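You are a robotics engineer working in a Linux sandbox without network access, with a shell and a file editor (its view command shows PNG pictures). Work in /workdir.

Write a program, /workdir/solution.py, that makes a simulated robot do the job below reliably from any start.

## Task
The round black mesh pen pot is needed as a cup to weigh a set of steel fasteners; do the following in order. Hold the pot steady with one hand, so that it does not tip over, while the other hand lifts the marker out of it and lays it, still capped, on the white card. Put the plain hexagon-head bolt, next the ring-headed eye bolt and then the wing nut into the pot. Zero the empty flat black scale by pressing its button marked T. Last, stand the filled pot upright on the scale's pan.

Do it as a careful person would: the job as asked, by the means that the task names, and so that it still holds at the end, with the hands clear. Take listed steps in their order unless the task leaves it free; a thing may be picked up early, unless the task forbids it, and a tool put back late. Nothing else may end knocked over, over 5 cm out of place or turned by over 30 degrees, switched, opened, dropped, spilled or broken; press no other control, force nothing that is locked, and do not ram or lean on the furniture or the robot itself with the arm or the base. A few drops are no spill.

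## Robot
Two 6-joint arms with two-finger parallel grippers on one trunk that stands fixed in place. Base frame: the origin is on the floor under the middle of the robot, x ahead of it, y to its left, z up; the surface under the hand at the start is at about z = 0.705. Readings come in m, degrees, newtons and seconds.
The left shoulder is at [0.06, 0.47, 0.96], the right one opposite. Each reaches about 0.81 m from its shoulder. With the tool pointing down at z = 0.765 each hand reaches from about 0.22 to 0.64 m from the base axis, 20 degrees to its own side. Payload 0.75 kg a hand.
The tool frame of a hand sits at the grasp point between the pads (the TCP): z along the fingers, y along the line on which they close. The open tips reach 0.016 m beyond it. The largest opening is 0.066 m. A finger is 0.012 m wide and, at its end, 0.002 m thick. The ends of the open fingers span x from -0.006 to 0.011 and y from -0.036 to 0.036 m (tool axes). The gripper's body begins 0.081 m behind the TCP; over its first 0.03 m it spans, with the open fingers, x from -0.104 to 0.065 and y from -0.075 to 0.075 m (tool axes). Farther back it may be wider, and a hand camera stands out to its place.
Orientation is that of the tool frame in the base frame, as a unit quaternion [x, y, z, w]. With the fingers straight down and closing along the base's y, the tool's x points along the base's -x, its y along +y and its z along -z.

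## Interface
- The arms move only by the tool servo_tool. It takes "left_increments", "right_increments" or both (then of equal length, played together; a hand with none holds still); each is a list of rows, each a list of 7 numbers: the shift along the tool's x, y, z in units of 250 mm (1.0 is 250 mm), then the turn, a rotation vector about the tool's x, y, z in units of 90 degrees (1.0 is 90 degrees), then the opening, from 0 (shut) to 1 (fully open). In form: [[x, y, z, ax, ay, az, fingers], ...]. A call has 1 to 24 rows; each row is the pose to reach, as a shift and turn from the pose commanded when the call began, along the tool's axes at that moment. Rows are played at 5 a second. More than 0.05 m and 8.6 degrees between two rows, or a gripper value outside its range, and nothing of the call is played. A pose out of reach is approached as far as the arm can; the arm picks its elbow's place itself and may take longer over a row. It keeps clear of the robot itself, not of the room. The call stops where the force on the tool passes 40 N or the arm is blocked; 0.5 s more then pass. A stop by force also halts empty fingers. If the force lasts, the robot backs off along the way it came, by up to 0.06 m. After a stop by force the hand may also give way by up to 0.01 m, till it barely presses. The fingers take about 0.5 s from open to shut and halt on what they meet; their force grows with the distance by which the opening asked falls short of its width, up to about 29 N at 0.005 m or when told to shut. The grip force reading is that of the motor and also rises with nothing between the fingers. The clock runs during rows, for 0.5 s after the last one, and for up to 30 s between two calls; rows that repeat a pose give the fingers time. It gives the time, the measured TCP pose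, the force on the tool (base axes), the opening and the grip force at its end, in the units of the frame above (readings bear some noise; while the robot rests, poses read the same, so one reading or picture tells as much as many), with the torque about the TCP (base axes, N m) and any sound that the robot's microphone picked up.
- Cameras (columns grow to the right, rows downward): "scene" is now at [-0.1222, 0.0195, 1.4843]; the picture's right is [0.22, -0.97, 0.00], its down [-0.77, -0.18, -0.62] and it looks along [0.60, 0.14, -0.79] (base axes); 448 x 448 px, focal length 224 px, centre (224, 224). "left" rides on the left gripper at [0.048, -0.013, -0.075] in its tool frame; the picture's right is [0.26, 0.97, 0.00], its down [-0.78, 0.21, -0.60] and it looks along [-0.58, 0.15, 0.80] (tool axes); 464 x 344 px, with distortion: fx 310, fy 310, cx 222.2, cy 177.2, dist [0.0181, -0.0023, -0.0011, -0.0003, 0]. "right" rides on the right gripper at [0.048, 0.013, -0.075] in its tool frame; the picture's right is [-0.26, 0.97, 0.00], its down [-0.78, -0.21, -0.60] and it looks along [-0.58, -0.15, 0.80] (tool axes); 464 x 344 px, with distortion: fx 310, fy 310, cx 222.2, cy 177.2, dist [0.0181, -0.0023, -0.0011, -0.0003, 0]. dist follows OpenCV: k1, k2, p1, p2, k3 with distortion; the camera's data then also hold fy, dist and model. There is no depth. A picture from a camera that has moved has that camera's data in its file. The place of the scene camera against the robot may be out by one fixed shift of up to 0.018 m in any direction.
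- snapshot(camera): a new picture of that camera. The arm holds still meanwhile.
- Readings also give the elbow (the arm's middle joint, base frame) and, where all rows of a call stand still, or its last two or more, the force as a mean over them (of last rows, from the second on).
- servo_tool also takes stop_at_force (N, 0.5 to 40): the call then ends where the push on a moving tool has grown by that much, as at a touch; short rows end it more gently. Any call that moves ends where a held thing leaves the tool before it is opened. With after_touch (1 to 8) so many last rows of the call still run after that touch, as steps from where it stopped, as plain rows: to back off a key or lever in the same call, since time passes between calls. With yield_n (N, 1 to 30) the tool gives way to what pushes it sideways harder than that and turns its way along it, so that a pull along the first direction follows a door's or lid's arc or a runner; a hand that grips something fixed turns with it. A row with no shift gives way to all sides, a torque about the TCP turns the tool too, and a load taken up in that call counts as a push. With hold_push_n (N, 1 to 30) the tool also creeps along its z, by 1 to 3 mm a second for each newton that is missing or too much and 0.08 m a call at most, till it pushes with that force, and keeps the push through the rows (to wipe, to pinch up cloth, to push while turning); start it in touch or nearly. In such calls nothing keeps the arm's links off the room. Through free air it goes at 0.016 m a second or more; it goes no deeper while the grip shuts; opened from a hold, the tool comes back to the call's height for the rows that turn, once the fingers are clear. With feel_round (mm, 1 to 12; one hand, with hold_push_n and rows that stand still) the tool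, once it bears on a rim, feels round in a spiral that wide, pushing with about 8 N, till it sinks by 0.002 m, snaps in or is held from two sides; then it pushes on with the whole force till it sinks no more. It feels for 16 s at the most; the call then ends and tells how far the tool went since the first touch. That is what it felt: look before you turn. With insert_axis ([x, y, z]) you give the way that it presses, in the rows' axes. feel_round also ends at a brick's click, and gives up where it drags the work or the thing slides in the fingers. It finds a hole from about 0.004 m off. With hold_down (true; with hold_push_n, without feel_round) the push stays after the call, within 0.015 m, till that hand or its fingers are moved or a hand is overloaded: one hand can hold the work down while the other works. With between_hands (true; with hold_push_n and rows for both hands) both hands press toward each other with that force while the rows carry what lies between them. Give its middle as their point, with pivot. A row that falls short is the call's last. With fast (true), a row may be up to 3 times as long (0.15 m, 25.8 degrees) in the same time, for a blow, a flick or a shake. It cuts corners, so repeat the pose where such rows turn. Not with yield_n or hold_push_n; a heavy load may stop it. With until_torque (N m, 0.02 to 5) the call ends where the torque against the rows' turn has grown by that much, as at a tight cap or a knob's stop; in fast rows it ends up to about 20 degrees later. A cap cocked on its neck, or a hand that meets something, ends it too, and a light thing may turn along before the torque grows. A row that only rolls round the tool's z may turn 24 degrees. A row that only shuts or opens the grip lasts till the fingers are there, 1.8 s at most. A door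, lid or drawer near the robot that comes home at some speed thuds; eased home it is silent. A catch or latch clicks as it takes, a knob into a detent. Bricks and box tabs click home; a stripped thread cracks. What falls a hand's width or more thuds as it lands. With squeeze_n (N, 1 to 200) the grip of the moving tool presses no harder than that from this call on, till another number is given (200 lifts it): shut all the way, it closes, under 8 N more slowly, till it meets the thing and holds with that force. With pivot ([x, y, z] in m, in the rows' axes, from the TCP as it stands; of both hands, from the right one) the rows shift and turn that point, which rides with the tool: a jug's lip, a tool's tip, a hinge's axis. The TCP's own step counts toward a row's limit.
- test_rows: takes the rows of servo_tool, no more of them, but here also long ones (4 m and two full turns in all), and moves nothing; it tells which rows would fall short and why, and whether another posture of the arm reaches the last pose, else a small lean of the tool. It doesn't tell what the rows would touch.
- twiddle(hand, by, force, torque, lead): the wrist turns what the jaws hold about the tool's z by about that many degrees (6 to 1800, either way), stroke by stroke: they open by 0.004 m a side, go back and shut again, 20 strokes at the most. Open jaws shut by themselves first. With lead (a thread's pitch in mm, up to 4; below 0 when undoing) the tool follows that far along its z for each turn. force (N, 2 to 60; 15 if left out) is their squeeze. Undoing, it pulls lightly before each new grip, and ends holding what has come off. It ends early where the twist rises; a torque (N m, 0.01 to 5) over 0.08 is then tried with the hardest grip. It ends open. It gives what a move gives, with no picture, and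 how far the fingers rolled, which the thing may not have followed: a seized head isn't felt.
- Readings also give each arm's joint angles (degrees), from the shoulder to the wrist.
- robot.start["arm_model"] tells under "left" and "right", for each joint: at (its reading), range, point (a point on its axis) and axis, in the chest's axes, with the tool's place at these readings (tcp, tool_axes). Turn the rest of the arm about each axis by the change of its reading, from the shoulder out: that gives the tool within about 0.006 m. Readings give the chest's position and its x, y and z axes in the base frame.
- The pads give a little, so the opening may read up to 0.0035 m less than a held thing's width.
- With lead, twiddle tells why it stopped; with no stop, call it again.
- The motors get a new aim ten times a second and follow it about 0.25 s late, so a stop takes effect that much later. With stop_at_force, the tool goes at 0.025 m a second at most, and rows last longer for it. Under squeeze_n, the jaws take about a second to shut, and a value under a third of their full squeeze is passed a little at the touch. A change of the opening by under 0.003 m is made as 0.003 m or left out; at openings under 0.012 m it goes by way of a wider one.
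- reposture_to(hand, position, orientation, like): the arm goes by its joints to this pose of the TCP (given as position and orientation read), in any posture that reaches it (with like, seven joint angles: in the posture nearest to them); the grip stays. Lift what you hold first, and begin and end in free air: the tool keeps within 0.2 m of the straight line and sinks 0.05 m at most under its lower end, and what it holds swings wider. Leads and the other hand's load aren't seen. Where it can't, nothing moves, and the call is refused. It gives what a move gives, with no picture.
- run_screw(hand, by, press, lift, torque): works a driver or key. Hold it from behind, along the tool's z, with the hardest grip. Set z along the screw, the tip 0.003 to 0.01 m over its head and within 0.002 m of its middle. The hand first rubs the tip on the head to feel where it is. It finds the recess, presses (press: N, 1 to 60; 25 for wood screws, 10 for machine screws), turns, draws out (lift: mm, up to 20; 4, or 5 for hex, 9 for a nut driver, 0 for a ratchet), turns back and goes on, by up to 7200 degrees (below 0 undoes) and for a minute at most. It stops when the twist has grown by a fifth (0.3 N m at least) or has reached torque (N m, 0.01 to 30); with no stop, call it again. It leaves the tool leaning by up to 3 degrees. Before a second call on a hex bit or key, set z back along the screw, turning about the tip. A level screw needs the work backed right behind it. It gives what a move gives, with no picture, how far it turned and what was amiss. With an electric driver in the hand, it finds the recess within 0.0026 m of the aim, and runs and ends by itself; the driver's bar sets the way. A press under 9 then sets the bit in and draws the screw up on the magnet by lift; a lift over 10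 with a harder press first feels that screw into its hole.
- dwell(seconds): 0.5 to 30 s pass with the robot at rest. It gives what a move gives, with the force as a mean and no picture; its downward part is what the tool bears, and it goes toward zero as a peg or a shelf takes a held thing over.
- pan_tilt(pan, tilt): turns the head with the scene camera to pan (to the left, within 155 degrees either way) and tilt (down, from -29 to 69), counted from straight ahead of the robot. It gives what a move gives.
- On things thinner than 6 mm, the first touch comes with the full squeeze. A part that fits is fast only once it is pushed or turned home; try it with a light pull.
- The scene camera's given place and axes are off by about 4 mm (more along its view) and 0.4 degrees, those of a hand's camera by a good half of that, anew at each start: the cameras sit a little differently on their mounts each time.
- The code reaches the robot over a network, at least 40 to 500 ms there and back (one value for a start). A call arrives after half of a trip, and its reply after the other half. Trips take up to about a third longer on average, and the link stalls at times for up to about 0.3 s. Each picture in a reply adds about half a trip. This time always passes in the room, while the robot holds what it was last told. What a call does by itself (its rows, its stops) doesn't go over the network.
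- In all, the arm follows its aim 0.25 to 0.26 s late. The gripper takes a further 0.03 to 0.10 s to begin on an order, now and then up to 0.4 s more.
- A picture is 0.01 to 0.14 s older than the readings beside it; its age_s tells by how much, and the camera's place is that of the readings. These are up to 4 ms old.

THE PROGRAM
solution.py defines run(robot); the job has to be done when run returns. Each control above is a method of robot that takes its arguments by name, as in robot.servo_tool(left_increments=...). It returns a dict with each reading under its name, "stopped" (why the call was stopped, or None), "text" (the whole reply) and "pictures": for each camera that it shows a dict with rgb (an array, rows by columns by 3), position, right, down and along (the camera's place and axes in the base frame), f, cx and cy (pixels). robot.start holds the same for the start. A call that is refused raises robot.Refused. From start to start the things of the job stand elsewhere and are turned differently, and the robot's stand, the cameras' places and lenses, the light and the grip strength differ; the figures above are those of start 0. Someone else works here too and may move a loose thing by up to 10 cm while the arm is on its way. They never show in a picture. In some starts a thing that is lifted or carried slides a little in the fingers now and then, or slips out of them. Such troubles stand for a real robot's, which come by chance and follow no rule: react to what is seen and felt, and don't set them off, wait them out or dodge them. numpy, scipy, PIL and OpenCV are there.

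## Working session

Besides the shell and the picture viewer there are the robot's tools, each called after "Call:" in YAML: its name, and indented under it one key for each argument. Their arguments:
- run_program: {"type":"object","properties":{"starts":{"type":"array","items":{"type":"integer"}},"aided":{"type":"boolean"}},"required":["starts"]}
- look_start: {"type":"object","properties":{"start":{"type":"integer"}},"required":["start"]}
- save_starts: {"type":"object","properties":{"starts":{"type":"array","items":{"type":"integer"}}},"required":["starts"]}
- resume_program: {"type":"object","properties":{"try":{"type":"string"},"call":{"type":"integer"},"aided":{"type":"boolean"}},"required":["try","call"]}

Start 0 reads:
clock: 0.0
left_position: [0.3184, 0.1558, 1.0215]
left_orientation: [0.0, 1.0, 0.004, -0.004]
left_ft_force: [0.4, -0.7, 0.4]
left_moment: [-0.02, -0.01, -0.01]
left_width: 0.0659
left_gripper_force: 0.1
left_joint angles: [50.5, 9.8, 0.0, 84.8, 0.0, 86.0, 50.5]
left_elbow: [0.13, 0.385, 1.245]
right_position: [0.2827, -0.0656, 1.0596]
right_orientation: [0.0, 1.0, -0.006, -0.003]
right_ft_force: [0.2, 1.0, 0.5]
right_moment: [-0.01, 0.01, 0.02]
right_width: 0.0659
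right_gripper_force: 0.0
right_joint angles: [61.1, 22.0, 0.0, 59.7, 0.1, 99.1, 61.1]
right_elbow: [0.1411, -0.323, 1.2158]
chest position: [-0.0001, 0.0001, 0.96]
chest axes: [[1.0, -0.0002, 0.0], [0.0002, 1.0, 0.0], [0.0, 0.0, 1.0]]
head pan, tilt: [12.9, 52.0]
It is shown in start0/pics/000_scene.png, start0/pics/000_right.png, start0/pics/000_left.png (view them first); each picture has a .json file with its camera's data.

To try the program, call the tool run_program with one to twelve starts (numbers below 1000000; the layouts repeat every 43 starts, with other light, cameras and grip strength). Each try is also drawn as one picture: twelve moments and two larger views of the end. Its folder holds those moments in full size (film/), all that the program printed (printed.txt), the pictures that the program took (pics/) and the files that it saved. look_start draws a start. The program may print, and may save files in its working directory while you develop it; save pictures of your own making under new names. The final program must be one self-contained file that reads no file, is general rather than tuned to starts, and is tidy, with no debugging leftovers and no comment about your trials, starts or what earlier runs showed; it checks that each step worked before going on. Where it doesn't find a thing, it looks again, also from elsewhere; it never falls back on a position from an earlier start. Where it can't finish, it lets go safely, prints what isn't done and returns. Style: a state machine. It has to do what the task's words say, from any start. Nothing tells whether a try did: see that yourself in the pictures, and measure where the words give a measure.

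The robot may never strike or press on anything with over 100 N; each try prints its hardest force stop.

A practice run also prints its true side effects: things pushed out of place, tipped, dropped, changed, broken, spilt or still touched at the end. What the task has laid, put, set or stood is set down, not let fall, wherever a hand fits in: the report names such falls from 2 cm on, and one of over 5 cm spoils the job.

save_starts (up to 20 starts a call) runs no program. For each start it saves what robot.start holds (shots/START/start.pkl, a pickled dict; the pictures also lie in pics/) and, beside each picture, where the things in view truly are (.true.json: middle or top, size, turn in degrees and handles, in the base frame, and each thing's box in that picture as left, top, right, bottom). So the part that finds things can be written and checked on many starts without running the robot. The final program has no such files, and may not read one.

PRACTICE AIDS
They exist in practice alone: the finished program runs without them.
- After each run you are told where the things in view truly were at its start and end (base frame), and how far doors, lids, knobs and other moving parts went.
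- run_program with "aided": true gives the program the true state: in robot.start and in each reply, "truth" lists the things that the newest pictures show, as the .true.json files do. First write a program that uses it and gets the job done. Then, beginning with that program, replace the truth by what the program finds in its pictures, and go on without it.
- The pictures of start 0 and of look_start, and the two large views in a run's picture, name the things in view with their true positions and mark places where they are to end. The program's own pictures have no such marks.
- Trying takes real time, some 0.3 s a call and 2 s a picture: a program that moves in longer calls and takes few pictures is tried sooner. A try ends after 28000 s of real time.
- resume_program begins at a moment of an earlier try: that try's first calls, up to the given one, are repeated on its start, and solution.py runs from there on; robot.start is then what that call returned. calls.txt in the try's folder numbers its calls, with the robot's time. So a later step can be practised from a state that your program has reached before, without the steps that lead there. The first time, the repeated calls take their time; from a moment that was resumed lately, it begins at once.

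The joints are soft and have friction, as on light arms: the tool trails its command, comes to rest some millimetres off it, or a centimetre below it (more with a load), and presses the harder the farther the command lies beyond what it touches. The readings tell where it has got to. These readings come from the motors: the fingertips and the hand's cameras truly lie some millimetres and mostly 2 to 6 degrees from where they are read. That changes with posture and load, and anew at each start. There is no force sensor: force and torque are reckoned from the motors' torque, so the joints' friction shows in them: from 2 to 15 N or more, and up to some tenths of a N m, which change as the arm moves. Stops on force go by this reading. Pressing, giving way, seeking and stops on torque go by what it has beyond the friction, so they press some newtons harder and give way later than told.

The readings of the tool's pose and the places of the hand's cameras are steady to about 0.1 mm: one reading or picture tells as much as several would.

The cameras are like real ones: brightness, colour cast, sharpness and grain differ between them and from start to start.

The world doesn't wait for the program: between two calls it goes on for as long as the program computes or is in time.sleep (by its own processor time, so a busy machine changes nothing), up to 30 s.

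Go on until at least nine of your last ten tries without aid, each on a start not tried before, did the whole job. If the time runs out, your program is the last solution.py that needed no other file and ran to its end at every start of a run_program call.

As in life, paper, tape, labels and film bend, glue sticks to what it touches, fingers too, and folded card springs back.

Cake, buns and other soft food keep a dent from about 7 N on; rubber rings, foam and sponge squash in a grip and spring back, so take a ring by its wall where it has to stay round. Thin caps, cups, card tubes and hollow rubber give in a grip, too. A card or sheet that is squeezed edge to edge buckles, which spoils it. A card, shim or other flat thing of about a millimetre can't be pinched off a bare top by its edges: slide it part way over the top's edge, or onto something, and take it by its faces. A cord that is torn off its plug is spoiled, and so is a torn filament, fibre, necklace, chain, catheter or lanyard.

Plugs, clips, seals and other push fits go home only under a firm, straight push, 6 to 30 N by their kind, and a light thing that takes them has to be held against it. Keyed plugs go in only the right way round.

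```bash
cd /workdir; ls -laR . | head -50; cat start0/pics/*.json; python3 -c "import cv2, scipy, numpy; print(cv2.__version__, scipy.__version__, numpy.__version__)"; nproc; free -g; pip list 2>/dev/null
```

```text
.:
total 16
drwxr-xr-x  4 agent agent 4096 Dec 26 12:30 .
drwxr-xr-x 22 root  root  4096 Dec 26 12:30 ..
drwxr-xr-x  2 agent agent 4096 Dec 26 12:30 pics
drwxr-xr-x  3 agent agent 4096 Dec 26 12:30 start0

./pics:
total 8
drwxr-xr-x 2 agent agent 4096 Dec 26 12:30 .
drwxr-xr-x 4 agent agent 4096 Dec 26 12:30 ..

./start0:
total 12
drwxr-xr-x 3 agent agent 4096 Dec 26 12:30 .
drwxr-xr-x 4 agent agent 4096 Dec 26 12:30 ..
drwxr-xr-x 2 agent agent 4096 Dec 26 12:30 pics

./start0/pics:
total 716
drwxr-xr-x 2 agent agent   4096 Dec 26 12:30 .
drwxr-xr-x 3 agent agent   4096 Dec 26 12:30 ..
-rw-r--r-- 1 agent agent    276 Jan  1  1970 000_left.json
-rw-r--r-- 1 agent agent 198228 Jan  1  1970 000_left.png
-rw-r--r-- 1 agent agent    279 Jan  1  1970 000_right.json
-rw-r--r-- 1 agent agent 188701 Jan  1  1970 000_right.png
-rw-r--r-- 1 agent agent    199 Jan  1  1970 000_scene.json
-rw-r--r-- 1 agent agent 319045 Jan  1  1970 000_scene.png
{"position": [0.2712, 0.1426, 1.097], "right": [-0.2579, 0.9661, 0.0108], "down": [0.7794, 0.2014, 0.5932], "along": [0.5709, 0.1614, -0.805], "f": 310.0, "cx": 222.2, "cy": 177.2, "fy": 310.0, "dist": [0.0181, -0.0023, -0.0011, -0.0003, 0], "model": "radial", "age_s": 0.046}{"position": [0.2345, -0.0522, 1.1354], "right": [0.2542, 0.967, -0.012], "down": [0.7802, -0.1977, 0.5935], "along": [0.5716, -0.1603, -0.8047], "f": 310.0, "cx": 222.2, "cy": 177.2, "fy": 310.0, "dist": [0.0181, -0.0023, -0.0011, -0.0003, 0], "model": "radial", "age_s": 0.037}{"position": [-0.1222, 0.0195, 1.4843], "right": [0.2237, -0.9747, 0.0], "down":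 [-0.7683, -0.1763, -0.6153], "along": [0.5997, 0.1376, -0.7883], "f": 223.5, "cx": 224.0, "cy": 224.0, "age_s": 0.041}4.12.0 1.16.1 2.3.5
2
               total        used        free      shared  buff/cache   available
Mem:               3           0           3           0           0           3
Swap:              0           0           0
```

View /workdir/start0/pics/000_scene.png

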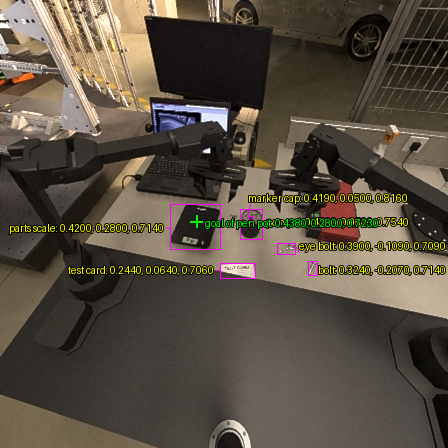

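View /workdir/start0/pics/000_right.png

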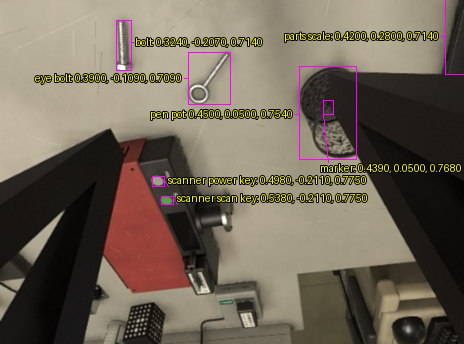

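View /workdir/start0/pics/000_left.png

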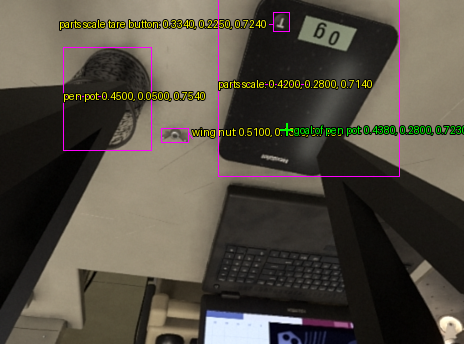

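Call:
save_starts:
  starts: [0,1,2,3,4,5,6,7,8,9,10,11,12,13,14,15,16,17,18,19]

```text
shots/0: start.pkl, pics/000_scene.true.json, pics/000_right.true.json, pics/000_left.true.json
shots/1: start.pkl, pics/000_scene.true.json, pics/000_right.true.json, pics/000_left.true.json
shots/2: start.pkl, pics/000_scene.true.json, pics/000_right.true.json, pics/000_left.true.json
shots/3: start.pkl, pics/000_scene.true.json, pics/000_right.true.json, pics/000_left.true.json
shots/4: start.pkl, pics/000_scene.true.json, pics/000_right.true.json, pics/000_left.true.json
shots/5: start.pkl, pics/000_scene.true.json, pics/000_right.true.json, pics/000_left.true.json
shots/6: start.pkl, pics/000_scene.true.json, pics/000_right.true.json, pics/000_left.true.json
shots/7: start.pkl, pics/000_scene.true.json, pics/000_right.true.json, pics/000_left.true.json
shots/8: start.pkl, pics/000_scene.true.json, pics/000_right.true.json, pics/000_left.true.json
shots/9: start.pkl, pics/000_scene.true.json, pics/000_right.true.json, pics/000_left.true.json
shots/10: start.pkl, pics/000_scene.true.json, pics/000_right.true.json, pics/000_left.true.json
shots/11: start.pkl, pics/000_scene.true.json, pics/000_right.true.json, pics/000_left.true.json
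shots/12: start.pkl, pics/000_scene.true.json, pics/000_right.true.json, pics/000_left.true.json
shots/13: start.pkl, pics/000_scene.true.json, pics/000_right.true.json, pics/000_left.true.json
shots/14: start.pkl, pics/000_scene.true.json, pics/000_right.true.json, pics/000_left.true.json
shots/15: start.pkl, pics/000_scene.true.json, pics/000_right.true.json, pics/000_left.true.json
shots/16: start.pkl, pics/000_scene.true.json, pics/000_right.true.json, pics/000_left.true.json
shots/17: start.pkl, pics/000_scene.true.json, pics/000_right.true.json, pics/000_left.true.json
shots/18: start.pkl, pics/000_scene.true.json, pics/000_right.true.json, pics/000_left.true.json
shots/19: start.pkl, pics/000_scene.true.json, pics/000_right.true.json, pics/000_left.true.json
```

Call:
look_start:
  start: 1

```text
clock: 0.0
left_position: [0.313, 0.1661, 1.0655]
left_orientation: [0.001, 1.0, 0.004, -0.003]
left_ft_force: [0.4, -0.6, 0.9]
left_moment: [0.02, -0.02, 0.02]
left_width: 0.066
left_gripper_force: 0.0
left_joint angles: [50.2, 7.5, 0.0, 79.5, 0.0, 93.7, 50.1]
left_elbow: [0.1229, 0.395, 1.2501]
right_position: [0.3416, -0.0916, 0.988]
right_orientation: [0.0, 1.0, -0.006, -0.003]
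right_ft_force: [0.4, 0.4, -0.8]
right_moment: [0.0, 0.03, -0.02]
right_width: 0.066
right_gripper_force: 0.1
right_joint angles: [53.4, 23.7, 0.0, 70.7, -0.1, 86.4, 53.4]
right_elbow: [0.164, -0.3289, 1.211]
chest position: [0.0, -0.0001, 0.96]
chest axes: [[1.0, 0.0, 0.0], [0.0, 1.0, 0.0], [0.0, 0.0, 1.0]]
head pan, tilt: [5.6, 47.4]
pictures: runs/002_start1/pics/000_scene.png, runs/002_start1/pics/000_right.png, runs/002_start1/pics/000_left.png
```

Call:
save_starts:
  starts: [20,21,22,23,24,25,26,27,28,29,30,31,32,33,34,35,36,37,38,39]

```text
shots/20: start.pkl, pics/000_scene.true.json, pics/000_right.true.json, pics/000_left.true.json
shots/21: start.pkl, pics/000_scene.true.json, pics/000_right.true.json, pics/000_left.true.json
shots/22: start.pkl, pics/000_scene.true.json, pics/000_right.true.json, pics/000_left.true.json
shots/23: start.pkl, pics/000_scene.true.json, pics/000_right.true.json, pics/000_left.true.json
shots/24: start.pkl, pics/000_scene.true.json, pics/000_right.true.json, pics/000_left.true.json
shots/25: start.pkl, pics/000_scene.true.json, pics/000_right.true.json, pics/000_left.true.json
shots/26: start.pkl, pics/000_scene.true.json, pics/000_right.true.json, pics/000_left.true.json
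shots/27: start.pkl, pics/000_scene.true.json, pics/000_right.true.json, pics/000_left.true.json
shots/28: start.pkl, pics/000_scene.true.json, pics/000_right.true.json, pics/000_left.true.json
shots/29: start.pkl, pics/000_scene.true.json, pics/000_right.true.json, pics/000_left.true.json
shots/30: start.pkl, pics/000_scene.true.json, pics/000_right.true.json, pics/000_left.true.json
shots/31: start.pkl, pics/000_scene.true.json, pics/000_right.true.json, pics/000_left.true.json
shots/32: start.pkl, pics/000_scene.true.json, pics/000_right.true.json, pics/000_left.true.json
shots/33: start.pkl, pics/000_scene.true.json, pics/000_right.true.json, pics/000_left.true.json
shots/34: start.pkl, pics/000_scene.true.json, pics/000_right.true.json, pics/000_left.true.json
shots/35: start.pkl, pics/000_scene.true.json, pics/000_right.true.json, pics/000_left.true.json
shots/36: start.pkl, pics/000_scene.true.json, pics/000_right.true.json, pics/000_left.true.json
shots/37: start.pkl, pics/000_scene.true.json, pics/000_right.true.json, pics/000_left.true.json
shots/38: start.pkl, pics/000_scene.true.json, pics/000_right.true.json, pics/000_left.true.json
shots/39: start.pkl, pics/000_scene.true.json, pics/000_right.true.json, pics/000_left.true.json
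```

Call:
save_starts:
  starts: [40,41,42]

```text
shots/40: start.pkl, pics/000_scene.true.json, pics/000_right.true.json, pics/000_left.true.json
shots/41: start.pkl, pics/000_scene.true.json, pics/000_right.true.json, pics/000_left.true.json
shots/42: start.pkl, pics/000_scene.true.json, pics/000_right.true.json, pics/000_left.true.json
```

```bash
cd /workdir; for f in shots/0/pics/*.true.json; do echo $f; cat $f; echo; done; python3 -c "
import pickle
d=pickle.load(open('shots/0/start.pkl','rb'))
for k,v in d.items():
    if k=='pictures':
        for c,p in v.items():
            print(c,{a:(b if a!='rgb' else b.shape) for a,b in p.items()})
    else: print(k,':',v)
"
```

```text
shots/0/pics/000_left.true.json
{"time_s": 0.0, "things": [{"name": "pen pot", "centre": [0.45, 0.05, 0.754], "size": [0.08, 0.08, 0.098], "yaw": -90.0, "tilt": 0, "foot_top_z": [0.705, 0.803], "box": [63, 47, 151, 150]}, {"name": "marker", "centre": [0.439, 0.05, 0.768], "size": [0.018, 0.018, 0.122], "yaw": -180.0, "tilt": 24, "foot_top_z": [0.709, 0.828]}, {"name": "test card", "centre": [0.244, 0.064, 0.706], "size": [0.127, 0.076, 0.002], "yaw": -74.0, "tilt": 0, "foot_top_z": [0.705, 0.707]}, {"name": "bolt", "centre": [0.324, -0.207, 0.714], "size": [0.058, 0.02, 0.017], "yaw": 158.0, "tilt": 0, "foot_top_z": [0.705, 0.722]}, {"name": "eye bolt", "centre": [0.39, -0.109, 0.709], "size": [0.085, 0.032, 0.008], "yaw": 131.0, "tilt": 0, "foot_top_z": [0.705, 0.713]}, {"name": "wing nut", "centre": [0.51, 0.132, 0.715], "size": [0.038, 0.012, 0.019], "yaw": -87.0, "tilt": 0, "foot_top_z": [0.705, 0.724], "box": [161, 128, 188, 142]}, {"name": "parts scale tare button", "centre": [0.334, 0.225, 0.724], "handles": [[0.334, 0.225, 0.726]], "moves": "slides", "axis": [0.0, 0.0, -1.0],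 "now": -0.0, "shut_open": [0.0, 0.002], "box": [273, 12, 289, 31]}, {"name": "parts scale pan", "top": [0.438, 0.28, 0.723], "size": [0.146, 0.14], "yaw": -90.0}, {"name": "marker cap", "centre": [0.419, 0.05, 0.816], "size": [0.02, 0.018, 0.045], "yaw": -180.0, "tilt": 24, "foot_top_z": [0.791, 0.841]}, {"name": "parts scale", "centre": [0.42, 0.28, 0.714], "size": [0.17, 0.22, 0.018], "yaw": -90.0, "tilt": 0, "foot_top_z": [0.705, 0.723], "box": [218, -7, 399, 176]}, {"name": "scanner power key", "centre": [0.498, -0.211, 0.775], "handles": [[0.498, -0.211, 0.776]], "moves": "slides", "axis": [0.0, 0.0, -1.0], "now": -0.0, "shut_open": [0.0, 0.002]}, {"name": "scanner scan key", "centre": [0.538, -0.211, 0.775], "handles": [[0.538, -0.211, 0.776]], "moves": "slides", "axis": [0.0, 0.0, -1.0], "now": -0.0, "shut_open": [0.0, 0.002]}]}
shots/0/pics/000_right.true.json
{"time_s": 0.0, "things": [{"name": "pen pot", "centre": [0.45, 0.05, 0.754], "size": [0.08, 0.08, 0.098], "yaw": -90.0, "tilt": 0, "foot_top_z": [0.705, 0.803], "box": [299, 66, 356, 159]}, {"name": "marker", "centre": [0.439, 0.05, 0.768], "size": [0.018, 0.018, 0.122], "yaw": -180.0, "tilt": 24, "foot_top_z": [0.709, 0.828], "box": [323, 100, 333, 114]}, {"name": "test card", "centre": [0.244, 0.064, 0.706], "size": [0.127, 0.076, 0.002], "yaw": -74.0, "tilt": 0, "foot_top_z": [0.705, 0.707]}, {"name": "bolt", "centre": [0.324, -0.207, 0.714], "size": [0.058, 0.02, 0.017], "yaw": 158.0, "tilt": 0, "foot_top_z": [0.705, 0.722], "box": [116, 20, 131, 70]}, {"name": "eye bolt", "centre": [0.39, -0.109, 0.709], "size": [0.085, 0.032, 0.008], "yaw": 131.0, "tilt": 0, "foot_top_z": [0.705, 0.713], "box": [188, 52, 230, 104]}, {"name": "wing nut", "centre": [0.51, 0.132, 0.715], "size": [0.038, 0.012, 0.019],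 "yaw": -87.0, "tilt": 0, "foot_top_z": [0.705, 0.724]}, {"name": "parts scale tare button", "centre": [0.334, 0.225, 0.724], "handles": [[0.334, 0.225, 0.726]], "moves": "slides", "axis": [0.0, 0.0, -1.0], "now": -0.0, "shut_open": [0.0, 0.002]}, {"name": "parts scale pan", "top": [0.438, 0.28, 0.723], "size": [0.146, 0.14], "yaw": -90.0}, {"name": "marker cap", "centre": [0.419, 0.05, 0.816], "size": [0.02, 0.018, 0.045], "yaw": -180.0, "tilt": 24, "foot_top_z": [0.791, 0.841]}, {"name": "parts scale", "centre": [0.42, 0.28, 0.714], "size": [0.17, 0.22, 0.018], "yaw": -90.0, "tilt": 0, "foot_top_z": [0.705, 0.723], "box": [445, -7, 468, 74]}, {"name": "scanner power key", "centre": [0.498, -0.211, 0.775], "handles": [[0.498, -0.211, 0.776]], "moves": "slides", "axis": [0.0, 0.0, -1.0], "now": -0.0, "shut_open": [0.0, 0.002], "box": [152, 176, 164, 186]}, {"name": "scanner scan key", "centre": [0.538, -0.211, 0.775], "handles": [[0.538, -0.211, 0.776]], "moves": "slides", "axis": [0.0, 0.0, -1.0], "now": -0.0, "shut_open": [0.0, 0.002], "box": [161, 196, 173, 204]}]}
shots/0/pics/000_scene.true.json
{"time_s": 0.0, "things": [{"name": "pen pot", "centre": [0.45, 0.05, 0.754], "size": [0.08, 0.08, 0.098], "yaw": -90.0, "tilt": 0, "foot_top_z": [0.705, 0.803], "box": [240, 209, 262, 239]}, {"name": "marker", "centre": [0.439, 0.05, 0.768], "size": [0.018, 0.018, 0.122], "yaw": -180.0, "tilt": 24, "foot_top_z": [0.709, 0.828]}, {"name": "test card", "centre": [0.244, 0.064, 0.706], "size": [0.127, 0.076, 0.002], "yaw": -74.0, "tilt": 0, "foot_top_z": [0.705, 0.707], "box": [220, 263, 255, 278]}, {"name": "bolt", "centre": [0.324, -0.207, 0.714], "size": [0.058, 0.02, 0.017], "yaw": 158.0, "tilt": 0, "foot_top_z": [0.705, 0.722], "box": [308, 261, 317, 275]}, {"name": "eye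 bolt", "centre": [0.39, -0.109, 0.709], "size": [0.085, 0.032, 0.008], "yaw": 131.0, "tilt": 0, "foot_top_z": [0.705, 0.713], "box": [277, 243, 295, 254]}, {"name": "wing nut", "centre": [0.51, 0.132, 0.715], "size": [0.038, 0.012, 0.019], "yaw": -87.0, "tilt": 0, "foot_top_z": [0.705, 0.724]}, {"name": "parts scale tare button", "centre": [0.334, 0.225, 0.724], "handles": [[0.334, 0.225, 0.726]], "moves": "slides", "axis": [0.0, 0.0, -1.0], "now": -0.0, "shut_open": [0.0, 0.002]}, {"name": "parts scale pan", "top": [0.438, 0.28, 0.723], "size": [0.146, 0.14], "yaw": -90.0}, {"name": "marker cap", "centre": [0.419, 0.05, 0.816], "size": [0.02, 0.018, 0.045], "yaw": -180.0, "tilt": 24, "foot_top_z": [0.791, 0.841], "box": [248, 216, 253, 224]}, {"name": "parts scale", "centre": [0.42, 0.28, 0.714], "size": [0.17, 0.22, 0.018], "yaw": -90.0, "tilt": 0, "foot_top_z": [0.705, 0.723], "box": [170, 204, 220, 249]}, {"name": "scanner power key", "centre": [0.498, -0.211, 0.775], "handles": [[0.498, -0.211, 0.776]], "moves": "slides", "axis": [0.0, 0.0, -1.0], "now": -0.0, "shut_open": [0.0, 0.002]}, {"name": "scanner scan key", "centre": [0.538, -0.211, 0.775], "handles": [[0.538, -0.211, 0.776]], "moves": "slides", "axis": [0.0, 0.0, -1.0], "now": -0.0, "shut_open": [0.0, 0.002]}]}
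stopped : None
text : clock: 0.0
left_position: [0.3184, 0.1558, 1.0215]
left_orientation: [0.0, 1.0, 0.004, -0.004]
left_ft_force: [0.4, -0.7, 0.4]
left_moment: [-0.02, -0.01, -0.01]
left_width: 0.0659
left_gripper_force: 0.1
left_joint angles: [50.5, 9.8, 0.0, 84.8, 0.0, 86.0, 50.5]
left_elbow: [0.13, 0.385, 1.245]
right_position: [0.2827, -0.0656, 1.0596]
right_orientation: [0.0, 1.0, -0.006, -0.003]
right_ft_force: [0.2, 1.0, 0.5]
right_moment: [-0.01, 0.01, 0.02]
right_width: 0.0659
right_gripper_force: 0.0
right_joint angles: [61.1, 22.0, 0.0, 59.7, 0.1, 99.1, 61.1]
right_elbow: [0.1411, -0.323, 1.2158]
chest position: [-0.0001, 0.0001, 0.96]
chest axes: [[1.0, -0.0002, 0.0], [0.0002, 1.0, 0.0], [0.0, 0.0, 1.0]]
head pan, tilt: [12.9, 52.0]
clock : 0.0
left_position : [0.3184, 0.1558, 1.0215]
left_orientation : [0.0, 1.0, 0.004, -0.004]
left_ft_force : [0.4, -0.7, 0.4]
left_moment : [-0.02, -0.01, -0.01]
left_width : 0.0659
left_gripper_force : 0.1
left_joint angles : [50.5, 9.8, 0.0, 84.8, 0.0, 86.0, 50.5]
left_elbow : [0.13, 0.385, 1.245]
right_position : [0.2827, -0.0656, 1.0596]
right_orientation : [0.0, 1.0, -0.006, -0.003]
right_ft_force : [0.2, 1.0, 0.5]
right_moment : [-0.01, 0.01, 0.02]
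right_width : 0.0659
right_gripper_force : 0.0
right_joint angles : [61.1, 22.0, 0.0, 59.7, 0.1, 99.1, 61.1]
right_elbow : [0.1411, -0.323, 1.2158]
chest position : [-0.0001, 0.0001, 0.96]
chest axes : [[1.0, -0.0002, 0.0], [0.0002, 1.0, 0.0], [0.0, 0.0, 1.0]]
head pan, tilt : [12.9, 52.0]
scene {'position': array([-0.1222,  0.0195,  1.4843]), 'right': array([ 0.2237, -0.9747,  0.    ]), 'down': array([-0.7683, -0.1763, -0.6153]), 'along': array([ 0.5997,  0.1376, -0.7883]), 'f': 223.5, 'cx': 224.0, 'cy': 224.0, 'age_s': 0.041, 'rgb': (448, 448, 3)}
right {'position': array([ 0.2345, -0.0522,  1.1354]), 'right': array([ 0.2542,  0.967 , -0.012 ]), 'down': array([ 0.7802, -0.1977,  0.5935]), 'along': array([ 0.5716, -0.1603, -0.8047]), 'f': 310.0, 'cx': 222.2, 'cy': 177.2, 'fy': 310.0, 'dist': array([ 0.0181, -0.0023, -0.0011, -0.0003,  0.    ]), 'model': 'radial', 'age_s': 0.037, 'rgb': (344, 464, 3)}
left {'position': array([0.2712, 0.1426, 1.097 ]), 'right': array([-0.2579,  0.9661,  0.0108]), 'down': array([0.7794, 0.2014, 0.5932]), 'along': array([ 0.5709,  0.1614, -0.805 ]), 'f': 310.0, 'cx': 222.2, 'cy': 177.2, 'fy': 310.0, 'dist': array([ 0.0181, -0.0023, -0.0011, -0.0003,  0.    ]), 'model': 'radial', 'age_s': 0.046, 'rgb': (344, 464, 3)}
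arm_model : {'left': {'at': [50.55, 9.8, 0.0, 84.84, 0.01, 86.0, 50.52], 'range': [[-175.0, 175.0], [-104.0, 70.0], [0.0, 0.0], [2.0, 178.0], [-175.0, 175.0], [-105.0, 126.0], [-175.0, 175.0]], 'point': [[0.06, 0.47, -0.048], [0.06, 0.47, 0.0], [0.06, 0.47, 0.0], [0.1297, 0.3853, 0.2855], [0.2564, 0.2313, 0.2693], [0.3197, 0.1544, 0.2612], [0.319, 0.1553, 0.1565]], 'axis': [[0.0, 0.0, -1.0], [0.7722, 0.6354, 0.0], [0.0, 0.0, 0.0], [0.7722, 0.6354, 0.0], [-0.6333, 0.7696, 0.0809], [0.7721, 0.6354, -0.0001], [0.0073, -0.0086, 0.9999]], 'slides': [False, False, False, False, False, False, False], 'tcp': [0.3184, 0.1561, 0.0615], 'tool_axes': [[-1.0, -0.0003, 0.0065], [-0.0003, 1.0, 0.0086], [-0.0065, 0.0086, -0.9999]]}, 'right': {'at': [61.15, 21.99, 0.0, 59.68, 0.05, 99.1, 61.09], 'range': [[-175.0, 175.0], [-104.0, 70.0], [0.0, 0.0], [2.0, 178.0], [-175.0, 175.0], [-105.0, 126.0], [-175.0, 175.0]], 'point': [[0.06, -0.47, -0.0481], [0.06, -0.47, 0.0], [0.06, -0.47, 0.0], [0.1409, -0.3232, 0.2559], [0.2364, -0.1499, 0.2848], [0.2841, -0.0632, 0.2993], [0.2833, -0.0644, 0.1946]], 'axis': [[0.0, 0.0, 1.0], [-0.8759, 0.4826, 0.0], [0.0, 0.0, 0.0], [-0.8759, 0.4826, 0.0], [0.4775, 0.8666, 0.1448], [-0.8759, 0.4824, 0.0009], [-0.0073, -0.0115, -0.9999]], 'slides': [False, False, False, False, False, False, False], 'tcp': [0.2827, -0.0655, 0.0996], 'tool_axes': [[-1.0, -0.0003, 0.0066], [-0.0004, 0.9999, -0.0115], [-0.0066, -0.0115, -0.9999]]}}
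```

```bash
cd /workdir; mkdir -p dev; cat > dev/summ.py <<'E'
import json,pickle,numpy as np
for s in range(43):
    T={}
    for c in ['scene','left','right']:
        for t in json.load(open(f'shots/{s}/pics/000_{c}.true.json'))['things']:
            T.setdefault(t['name'],t)
    d=pickle.load(open(f'shots/{s}/start.pkl','rb'))
    def f(n):
        t=T.get(n)
        if not t: return n+':--'
        c=t.get('centre',t.get('top'))
        return f"{n[:9]}:({c[0]:.3f},{c[1]:.3f},{c[2]:.3f}) y{t.get('yaw',0):.0f}"
    print(s,' '.join(f(n) for n in ['pen pot','marker cap','test card','bolt','eye bolt','wing nut','parts scale','parts scale tare button']), 'others', [n for n in T if n not in ['pen pot','marker cap','test card','bolt','eye bolt','wing nut','parts scale','parts scale tare button','marker','parts scale pan']])
print()
S={}
for s in range(43):
    for c in ['scene','left','right']:
        for t in json.load(open(f'shots/{s}/pics/000_{c}.true.json'))['things']:
            S.setdefault(t['name'],set()).add((tuple(t.get('size',())),t.get('tilt'),tuple(t.get('foot_top_z',()))))
for k,v in S.items(): print(k,sorted(v,key=str))
E
python3 dev/summ.py
```

```text
0 pen pot:(0.450,0.050,0.754) y-90 marker ca:(0.419,0.050,0.816) y-180 test card:(0.244,0.064,0.706) y-74 bolt:(0.324,-0.207,0.714) y158 eye bolt:(0.390,-0.109,0.709) y131 wing nut:(0.510,0.132,0.715) y-87 parts sca:(0.420,0.280,0.714) y-90 parts sca:(0.334,0.225,0.724) y0 others ['scanner power key', 'scanner scan key']
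1 pen pot:(0.495,0.071,0.754) y-45 marker cap:-- test card:(0.267,-0.021,0.706) y102 bolt:(0.457,-0.197,0.714) y160 eye bolt:(0.425,-0.110,0.709) y-158 wing nut:(0.590,0.139,0.715) y-121 parts sca:(0.311,0.212,0.714) y-45 parts scale tare button:-- others ['scanner power key']
2 pen pot:(0.500,-0.100,0.754) y-90 marker ca:(0.469,-0.100,0.816) y-180 test card:(0.276,-0.151,0.706) y128 bolt:(0.354,-0.318,0.714) y-115 eye bolt:(0.536,-0.202,0.709) y-21 wing nut:(0.674,-0.153,0.715) y83 parts sca:(0.470,0.130,0.714) y-90 parts sca:(0.384,0.075,0.724) y0 others ['scanner power key', 'scanner scan key']
3 pen pot:(0.495,0.071,0.754) y-45 marker ca:(0.473,0.049,0.816) y-135 test card:(0.309,-0.087,0.706) y-59 bolt:(0.402,0.008,0.714) y76 eye bolt:(0.481,-0.045,0.709) y-75 wing nut:(0.584,0.167,0.715) y39 parts sca:(0.311,0.212,0.714) y-45 parts scale tare button:-- others ['laptop enter key', 'scanner power key', 'laptop', 'laptop space key']
4 pen pot:(0.495,0.071,0.754) y-45 marker ca:(0.473,0.049,0.816) y-135 test card:(0.360,0.009,0.706) y121 bolt:(0.502,-0.167,0.714) y-59 eye bolt:(0.603,-0.105,0.709) y-86 wing nut:(0.630,0.196,0.715) y-122 parts sca:(0.311,0.212,0.714) y-45 parts scale tare button:-- others ['laptop enter key']
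5 pen pot:(0.450,-0.050,0.754) y-90 marker ca:(0.419,-0.050,0.816) y-180 test card:(0.258,0.015,0.706) y-90 bolt:(0.272,-0.291,0.714) y-174 eye bolt:(0.428,-0.150,0.709) y19 wing nut:(0.619,-0.105,0.715) y-55 parts sca:(0.420,0.180,0.714) y-90 parts sca:(0.334,0.125,0.724) y0 others ['scanner power key', 'scanner scan key']
6 pen pot:(0.450,-0.050,0.754) y-90 marker ca:(0.419,-0.050,0.816) y-180 test card:(0.244,-0.031,0.706) y149 bolt:(0.279,-0.151,0.714) y-51 eye bolt:(0.525,-0.173,0.709) y-122 wing nut:(0.517,0.020,0.715) y148 parts sca:(0.420,0.180,0.714) y-90 parts sca:(0.334,0.125,0.724) y0 others ['scanner scan key', 'battery latch']
7 pen pot:(0.495,0.071,0.754) y-45 marker ca:(0.473,0.049,0.816) y-135 test card:(0.310,-0.066,0.706) y-123 bolt:(0.445,-0.083,0.714) y-6 eye bolt:(0.623,-0.186,0.709) y-86 wing nut:(0.535,0.206,0.715) y-48 parts sca:(0.311,0.212,0.714) y-45 parts scale tare button:-- others ['scanner power key']
8 pen pot:(0.450,0.050,0.754) y-90 marker ca:(0.419,0.050,0.816) y-180 test card:(0.243,0.065,0.706) y103 bolt:(0.336,0.069,0.714) y-63 eye bolt:(0.370,-0.173,0.709) y-70 wing nut:-- parts sca:(0.420,0.280,0.714) y-90 parts scale tare button:-- others ['scanner power key', 'scanner scan key', 'laptop space key', 'laptop enter key', 'laptop']
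9 pen pot:(0.450,-0.050,0.754) y-90 marker ca:(0.419,-0.050,0.816) y-180 test card:(0.273,0.011,0.706) y85 bolt:(0.295,-0.119,0.714) y72 eye bolt:(0.399,-0.202,0.709) y-25 wing nut:(0.537,-0.042,0.715) y-93 parts sca:(0.420,0.180,0.714) y-90 parts sca:(0.334,0.125,0.724) y0 others ['scanner power key', 'scanner scan key']
10 pen pot:(0.495,0.071,0.754) y-45 marker ca:(0.473,0.049,0.816) y-135 test card:(0.337,-0.016,0.706) y-133 bolt:(0.376,-0.139,0.714) y137 eye bolt:(0.561,-0.158,0.709) y-67 wing nut:(0.668,0.157,0.715) y78 parts sca:(0.311,0.212,0.714) y-45 parts sca:(0.289,0.112,0.724) y0 others ['scanner power key']
11 pen pot:(0.495,0.071,0.754) y-45 marker ca:(0.473,0.049,0.816) y-135 test card:(0.380,-0.030,0.706) y45 bolt:(0.577,-0.198,0.714) y66 eye bolt:(0.542,-0.012,0.709) y15 wing nut:(0.602,0.253,0.715) y39 parts sca:(0.311,0.212,0.714) y-45 parts scale tare button:-- others ['laptop enter key', 'laptop', 'laptop space key']
12 pen pot:(0.450,-0.150,0.754) y-90 marker ca:(0.419,-0.150,0.816) y-180 test card:(0.245,0.005,0.706) y76 bolt:-- eye bolt:(0.437,-0.262,0.709) y30 wing nut:(0.604,-0.107,0.715) y-21 parts sca:(0.420,0.080,0.714) y-90 parts sca:(0.334,0.025,0.724) y0 others ['scanner power key', 'scanner scan key']
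13 pen pot:(0.495,0.071,0.754) y-45 marker ca:(0.473,0.049,0.816) y-135 test card:(0.398,0.018,0.706) y140 bolt:(0.523,-0.242,0.714) y-39 eye bolt:(0.603,-0.104,0.709) y101 wing nut:(0.562,0.234,0.715) y-157 parts sca:(0.311,0.212,0.714) y-45 parts sca:(0.289,0.112,0.724) y0 others []
14 pen pot:(0.495,0.071,0.754) y-45 marker cap:-- test card:(0.308,-0.038,0.706) y153 bolt:(0.510,-0.009,0.714) y-139 eye bolt:(0.588,-0.081,0.709) y-13 wing nut:(0.602,0.250,0.715) y-95 parts sca:(0.311,0.212,0.714) y-45 parts scale tare button:-- others ['scanner power key']
15 pen pot:(0.500,0.050,0.754) y-90 marker cap:-- test card:(0.291,0.049,0.706) y-14 bolt:(0.292,-0.057,0.714) y130 eye bolt:(0.568,-0.062,0.709) y-129 wing nut:(0.578,0.129,0.715) y-8 parts sca:(0.470,0.280,0.714) y-90 parts sca:(0.384,0.225,0.724) y0 others ['scanner power key', 'scanner scan key']
16 pen pot:(0.450,-0.050,0.754) y-90 marker ca:(0.419,-0.050,0.816) y-180 test card:(0.253,-0.034,0.706) y-46 bolt:(0.300,-0.190,0.714) y135 eye bolt:(0.400,-0.228,0.709) y49 wing nut:-- parts sca:(0.420,0.180,0.714) y-90 parts sca:(0.334,0.125,0.724) y0 others ['scanner power key', 'scanner scan key', 'red scanner panel', 'battery latch']
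17 pen pot:(0.495,0.071,0.754) y-45 marker ca:(0.473,0.049,0.816) y-135 test card:(0.337,-0.063,0.706) y-34 bolt:(0.419,-0.188,0.714) y-31 eye bolt:(0.563,-0.161,0.709) y-27 wing nut:(0.598,0.337,0.715) y-97 parts sca:(0.311,0.212,0.714) y-45 parts scale tare button:-- others ['laptop enter key', 'laptop', 'laptop space key', 'scanner power key']
18 pen pot:(0.450,-0.050,0.754) y-90 marker ca:(0.419,-0.050,0.816) y-180 test card:(0.288,0.000,0.706) y-9 bolt:(0.289,-0.210,0.714) y-162 eye bolt:(0.551,-0.153,0.709) y-139 wing nut:(0.555,-0.074,0.715) y89 parts sca:(0.420,0.180,0.714) y-90 parts sca:(0.334,0.125,0.724) y0 others ['scanner power key']
19 pen pot:(0.495,0.071,0.754) y-45 marker ca:(0.473,0.049,0.816) y-135 test card:(0.339,-0.083,0.706) y-17 bolt:(0.479,-0.171,0.714) y175 eye bolt:(0.540,-0.107,0.709) y-101 wing nut:(0.521,0.287,0.715) y-93 parts sca:(0.311,0.212,0.714) y-45 parts scale tare button:-- others ['laptop enter key']
20 pen pot:(0.495,0.071,0.754) y-45 marker ca:(0.473,0.049,0.816) y-135 test card:(0.296,-0.064,0.706) y74 bolt:(0.485,-0.051,0.714) y-13 eye bolt:(0.590,-0.144,0.709) y-92 wing nut:(0.537,0.210,0.715) y168 parts sca:(0.311,0.212,0.714) y-45 parts scale tare button:-- others ['laptop enter key', 'laptop', 'laptop space key', 'scanner power key', 'laptop lid']
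21 pen pot:(0.500,0.100,0.754) y-90 marker cap:-- test card:(0.266,0.172,0.706) y2 bolt:(0.268,0.074,0.714) y-66 eye bolt:(0.418,-0.125,0.709) y-117 wing nut:(0.583,0.135,0.715) y127 parts sca:(0.470,0.330,0.714) y-90 parts scale tare button:-- others ['scanner power key', 'scanner scan key']
22 pen pot:(0.450,0.050,0.754) y-90 marker ca:(0.419,0.050,0.816) y-180 test card:(0.300,0.060,0.706) y-39 bolt:(0.405,-0.053,0.714) y-98 eye bolt:(0.338,-0.211,0.709) y124 wing nut:-- parts sca:(0.420,0.280,0.714) y-90 parts scale tare button:-- others ['scanner power key', 'scanner scan key', 'battery latch', 'laptop enter key', 'red scanner panel', 'laptop space key', 'laptop']
23 pen pot:(0.450,-0.050,0.754) y-90 marker ca:(0.419,-0.050,0.816) y-180 test card:(0.287,0.013,0.706) y-156 bolt:(0.299,-0.082,0.714) y-16 eye bolt:(0.307,-0.282,0.709) y-32 wing nut:(0.582,-0.082,0.715) y-124 parts sca:(0.420,0.180,0.714) y-90 parts sca:(0.334,0.125,0.724) y0 others ['scanner power key']
24 pen pot:(0.500,-0.100,0.754) y-90 marker ca:(0.469,-0.100,0.816) y-180 test card:(0.260,0.009,0.706) y-114 bolt:-- eye bolt:(0.390,-0.368,0.709) y-154 wing nut:(0.655,-0.178,0.715) y109 parts sca:(0.470,0.130,0.714) y-90 parts sca:(0.384,0.075,0.724) y0 others ['scanner power key', 'scanner scan key']
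25 pen pot:(0.450,0.050,0.754) y-90 marker ca:(0.419,0.050,0.816) y-180 test card:(0.223,0.089,0.706) y-66 bolt:-- eye bolt:(0.401,-0.064,0.709) y128 wing nut:(0.688,0.188,0.715) y-41 parts sca:(0.420,0.280,0.714) y-90 parts scale tare button:-- others ['scanner power key', 'scanner scan key', 'battery latch', 'red scanner panel']
26 pen pot:(0.495,0.071,0.754) y-45 marker ca:(0.473,0.049,0.816) y-135 test card:(0.309,-0.074,0.706) y-102 bolt:(0.412,-0.135,0.714) y-155 eye bolt:(0.548,-0.125,0.709) y76 wing nut:(0.513,0.230,0.715) y112 parts sca:(0.311,0.212,0.714) y-45 parts scale tare button:-- others ['scanner power key', 'scanner scan key']
27 pen pot:(0.500,0.100,0.754) y-90 marker cap:-- test card:(0.375,0.120,0.706) y-62 bolt:-- eye bolt:(0.544,-0.013,0.709) y40 wing nut:(0.595,0.089,0.715) y139 parts sca:(0.470,0.330,0.714) y-90 parts sca:(0.384,0.275,0.724) y0 others ['scanner power key', 'scanner scan key']
28 pen pot:(0.495,0.071,0.754) y-45 marker ca:(0.473,0.049,0.816) y-135 test card:(0.262,-0.005,0.706) y-35 bolt:(0.531,-0.135,0.714) y-122 eye bolt:(0.545,-0.028,0.709) y111 wing nut:(0.581,0.113,0.715) y159 parts sca:(0.311,0.212,0.714) y-45 parts scale tare button:-- others ['laptop enter key', 'laptop', 'laptop space key']
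29 pen pot:(0.500,0.050,0.754) y-90 marker ca:(0.469,0.050,0.816) y-180 test card:(0.299,-0.013,0.706) y-35 bolt:(0.409,-0.201,0.714) y1 eye bolt:(0.433,-0.116,0.709) y-139 wing nut:(0.674,0.158,0.715) y167 parts sca:(0.470,0.280,0.714) y-90 parts scale tare button:-- others ['scanner power key', 'scanner scan key']
30 pen pot:(0.450,-0.050,0.754) y-90 marker ca:(0.419,-0.050,0.816) y-180 test card:(0.348,-0.009,0.706) y-95 bolt:-- eye bolt:(0.384,-0.284,0.709) y-59 wing nut:(0.471,0.042,0.715) y-32 parts sca:(0.420,0.180,0.714) y-90 parts sca:(0.334,0.125,0.724) y0 others ['scanner power key', 'scanner scan key', 'battery latch', 'red scanner panel', 'battery pack']
31 pen pot:(0.500,0.100,0.754) y-90 marker cap:-- test card:(0.328,0.176,0.706) y12 bolt:(0.440,0.000,0.714) y157 eye bolt:(0.366,-0.105,0.709) y-35 wing nut:(0.550,0.203,0.715) y-167 parts sca:(0.470,0.330,0.714) y-90 parts scale tare button:-- others ['scanner power key', 'scanner scan key']
32 pen pot:(0.495,0.071,0.754) y-45 marker ca:(0.473,0.049,0.816) y-135 test card:(0.320,-0.107,0.706) y128 bolt:(0.552,-0.139,0.714) y150 eye bolt:(0.461,-0.059,0.709) y19 wing nut:(0.479,0.250,0.715) y-166 parts sca:(0.311,0.212,0.714) y-45 parts scale tare button:-- others ['scanner power key']
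33 pen pot:(0.450,0.050,0.754) y-90 marker ca:(0.419,0.050,0.816) y-180 test card:(0.255,0.103,0.706) y-123 bolt:-- eye bolt:(0.484,-0.049,0.709) y62 wing nut:(0.593,0.126,0.715) y-79 parts sca:(0.420,0.280,0.714) y-90 parts scale tare button:-- others ['scanner power key', 'scanner scan key', 'battery latch', 'red scanner panel']
34 pen pot:(0.400,0.000,0.754) y-90 marker ca:(0.369,0.000,0.816) y-180 test card:(0.249,0.018,0.706) y74 bolt:(0.343,-0.145,0.714) y49 eye bolt:(0.449,-0.115,0.709) y-154 wing nut:(0.620,0.089,0.715) y165 parts sca:(0.370,0.230,0.714) y-90 parts scale tare button:-- others ['scanner scan key', 'battery latch', 'red scanner panel', 'battery pack']
35 pen pot:(0.495,0.071,0.754) y-45 marker ca:(0.473,0.049,0.816) y-135 test card:(0.252,-0.018,0.706) y49 bolt:(0.429,-0.074,0.714) y-174 eye bolt:(0.524,-0.128,0.709) y27 wing nut:(0.513,0.278,0.715) y-169 parts sca:(0.311,0.212,0.714) y-45 parts scale tare button:-- others ['scanner power key', 'laptop enter key', 'scanner scan key']
36 pen pot:(0.495,0.071,0.754) y-45 marker cap:-- test card:(0.291,-0.056,0.706) y40 bolt:(0.441,-0.193,0.714) y89 eye bolt:(0.596,-0.139,0.709) y91 wing nut:(0.552,0.164,0.715) y-177 parts sca:(0.311,0.212,0.714) y-45 parts scale tare button:-- others []
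37 pen pot:(0.400,0.050,0.754) y-90 marker ca:(0.369,0.050,0.816) y-180 test card:(0.276,0.058,0.706) y-123 bolt:-- eye bolt:(0.338,-0.148,0.709) y-72 wing nut:(0.456,0.131,0.715) y48 parts sca:(0.370,0.280,0.714) y-90 parts scale tare button:-- others ['scanner power key', 'scanner scan key', 'battery latch', 'red scanner panel', 'battery pack']
38 pen pot:(0.450,0.000,0.754) y-90 marker ca:(0.419,0.000,0.816) y-180 test card:(0.287,0.035,0.706) y152 bolt:(0.349,-0.179,0.714) y74 eye bolt:(0.443,-0.132,0.709) y-18 wing nut:(0.532,0.058,0.715) y166 parts sca:(0.420,0.230,0.714) y-90 parts sca:(0.334,0.175,0.724) y0 others ['scanner power key', 'scanner scan key']
39 pen pot:(0.450,0.050,0.754) y-90 marker ca:(0.419,0.050,0.816) y-180 test card:(0.246,0.032,0.706) y-91 bolt:(0.257,-0.161,0.714) y-42 eye bolt:(0.411,-0.059,0.709) y-123 wing nut:(0.565,0.116,0.715) y-68 parts sca:(0.420,0.280,0.714) y-90 parts scale tare button:-- others ['scanner power key', 'scanner scan key', 'laptop space key', 'laptop enter key', 'battery latch', 'laptop', 'red scanner panel']
40 pen pot:(0.495,0.071,0.754) y-45 marker ca:(0.473,0.049,0.816) y-135 test card:(0.375,-0.050,0.706) y111 bolt:(0.540,-0.136,0.714) y60 eye bolt:(0.589,-0.180,0.709) y-167 wing nut:(0.644,0.182,0.715) y-68 parts sca:(0.311,0.212,0.714) y-45 parts scale tare button:-- others []
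41 pen pot:(0.450,0.050,0.754) y-90 marker ca:(0.419,0.050,0.816) y-180 test card:(0.315,0.084,0.706) y173 bolt:(0.261,-0.032,0.714) y-40 eye bolt:(0.378,-0.057,0.709) y-60 wing nut:-- parts sca:(0.420,0.280,0.714) y-90 parts scale tare button:-- others ['scanner power key', 'scanner scan key', 'red scanner panel', 'battery latch']
42 pen pot:(0.495,0.071,0.754) y-45 marker ca:(0.473,0.049,0.816) y-135 test card:(0.407,-0.031,0.706) y31 bolt:(0.611,-0.178,0.714) y-58 eye bolt:(0.489,-0.148,0.709) y-178 wing nut:(0.624,0.206,0.715) y32 parts sca:(0.311,0.212,0.714) y-45 parts scale tare button:-- others ['scanner power key']

pen pot [((0.08, 0.08, 0.098), 0, (0.705, 0.803))]
marker [((0.018, 0.018, 0.122), 24, (0.709, 0.828))]
test card [((0.127, 0.076, 0.002), 0, (0.705, 0.707))]
bolt [((0.058, 0.02, 0.017), 0, (0.705, 0.722))]
eye bolt [((0.085, 0.032, 0.008), 0, (0.705, 0.713))]
wing nut [((0.038, 0.012, 0.019), 0, (0.705, 0.724))]
parts scale tare button [((), None, ())]
parts scale pan [((0.146, 0.14), None, ())]
marker cap [((0.02, 0.018, 0.045), 24, (0.791, 0.841))]
parts scale [((0.17, 0.22, 0.018), 0, (0.705, 0.723))]
scanner power key [((), None, ())]
scanner scan key [((), None, ())]
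laptop enter key [((), None, ())]
laptop [((0.471, 0.288, 0.039), 0, (0.705, 0.744))]
laptop space key [((), None, ())]
battery latch [((), None, ())]
red scanner panel [((0.241, 0.32, 0.1), 0, (0.705, 0.804))]
laptop lid [((), None, ())]
battery pack [((0.038, 0.084, 0.03), 0, (0.774, 0.804))]
```

```bash
cd /workdir; cat > dev/mont.py <<'E'
import pickle,numpy as np,cv2,sys
cam=sys.argv[1]; ss=list(map(int,sys.argv[3:]))
ims=[]
for s in ss:
    d=pickle.load(open(f'shots/{s}/start.pkl','rb'))
    im=d['pictures'][cam]['rgb'][:,:,::-1].copy()
    cv2.putText(im,str(s),(5,20),0,0.7,(0,255,255),2)
    ims.append(im)
n=4
while len(ims)%n: ims.append(ims[0]*0)
cv2.imwrite(sys.argv[2],np.vstack([np.hstack(ims[i:i+n]) for i in range(0,len(ims),n)]))
E
python3 dev/mont.py scene dev/m0.png 0 1 2 3 4 5 6 7 8 9 10 11
```

```text
(no output)
```

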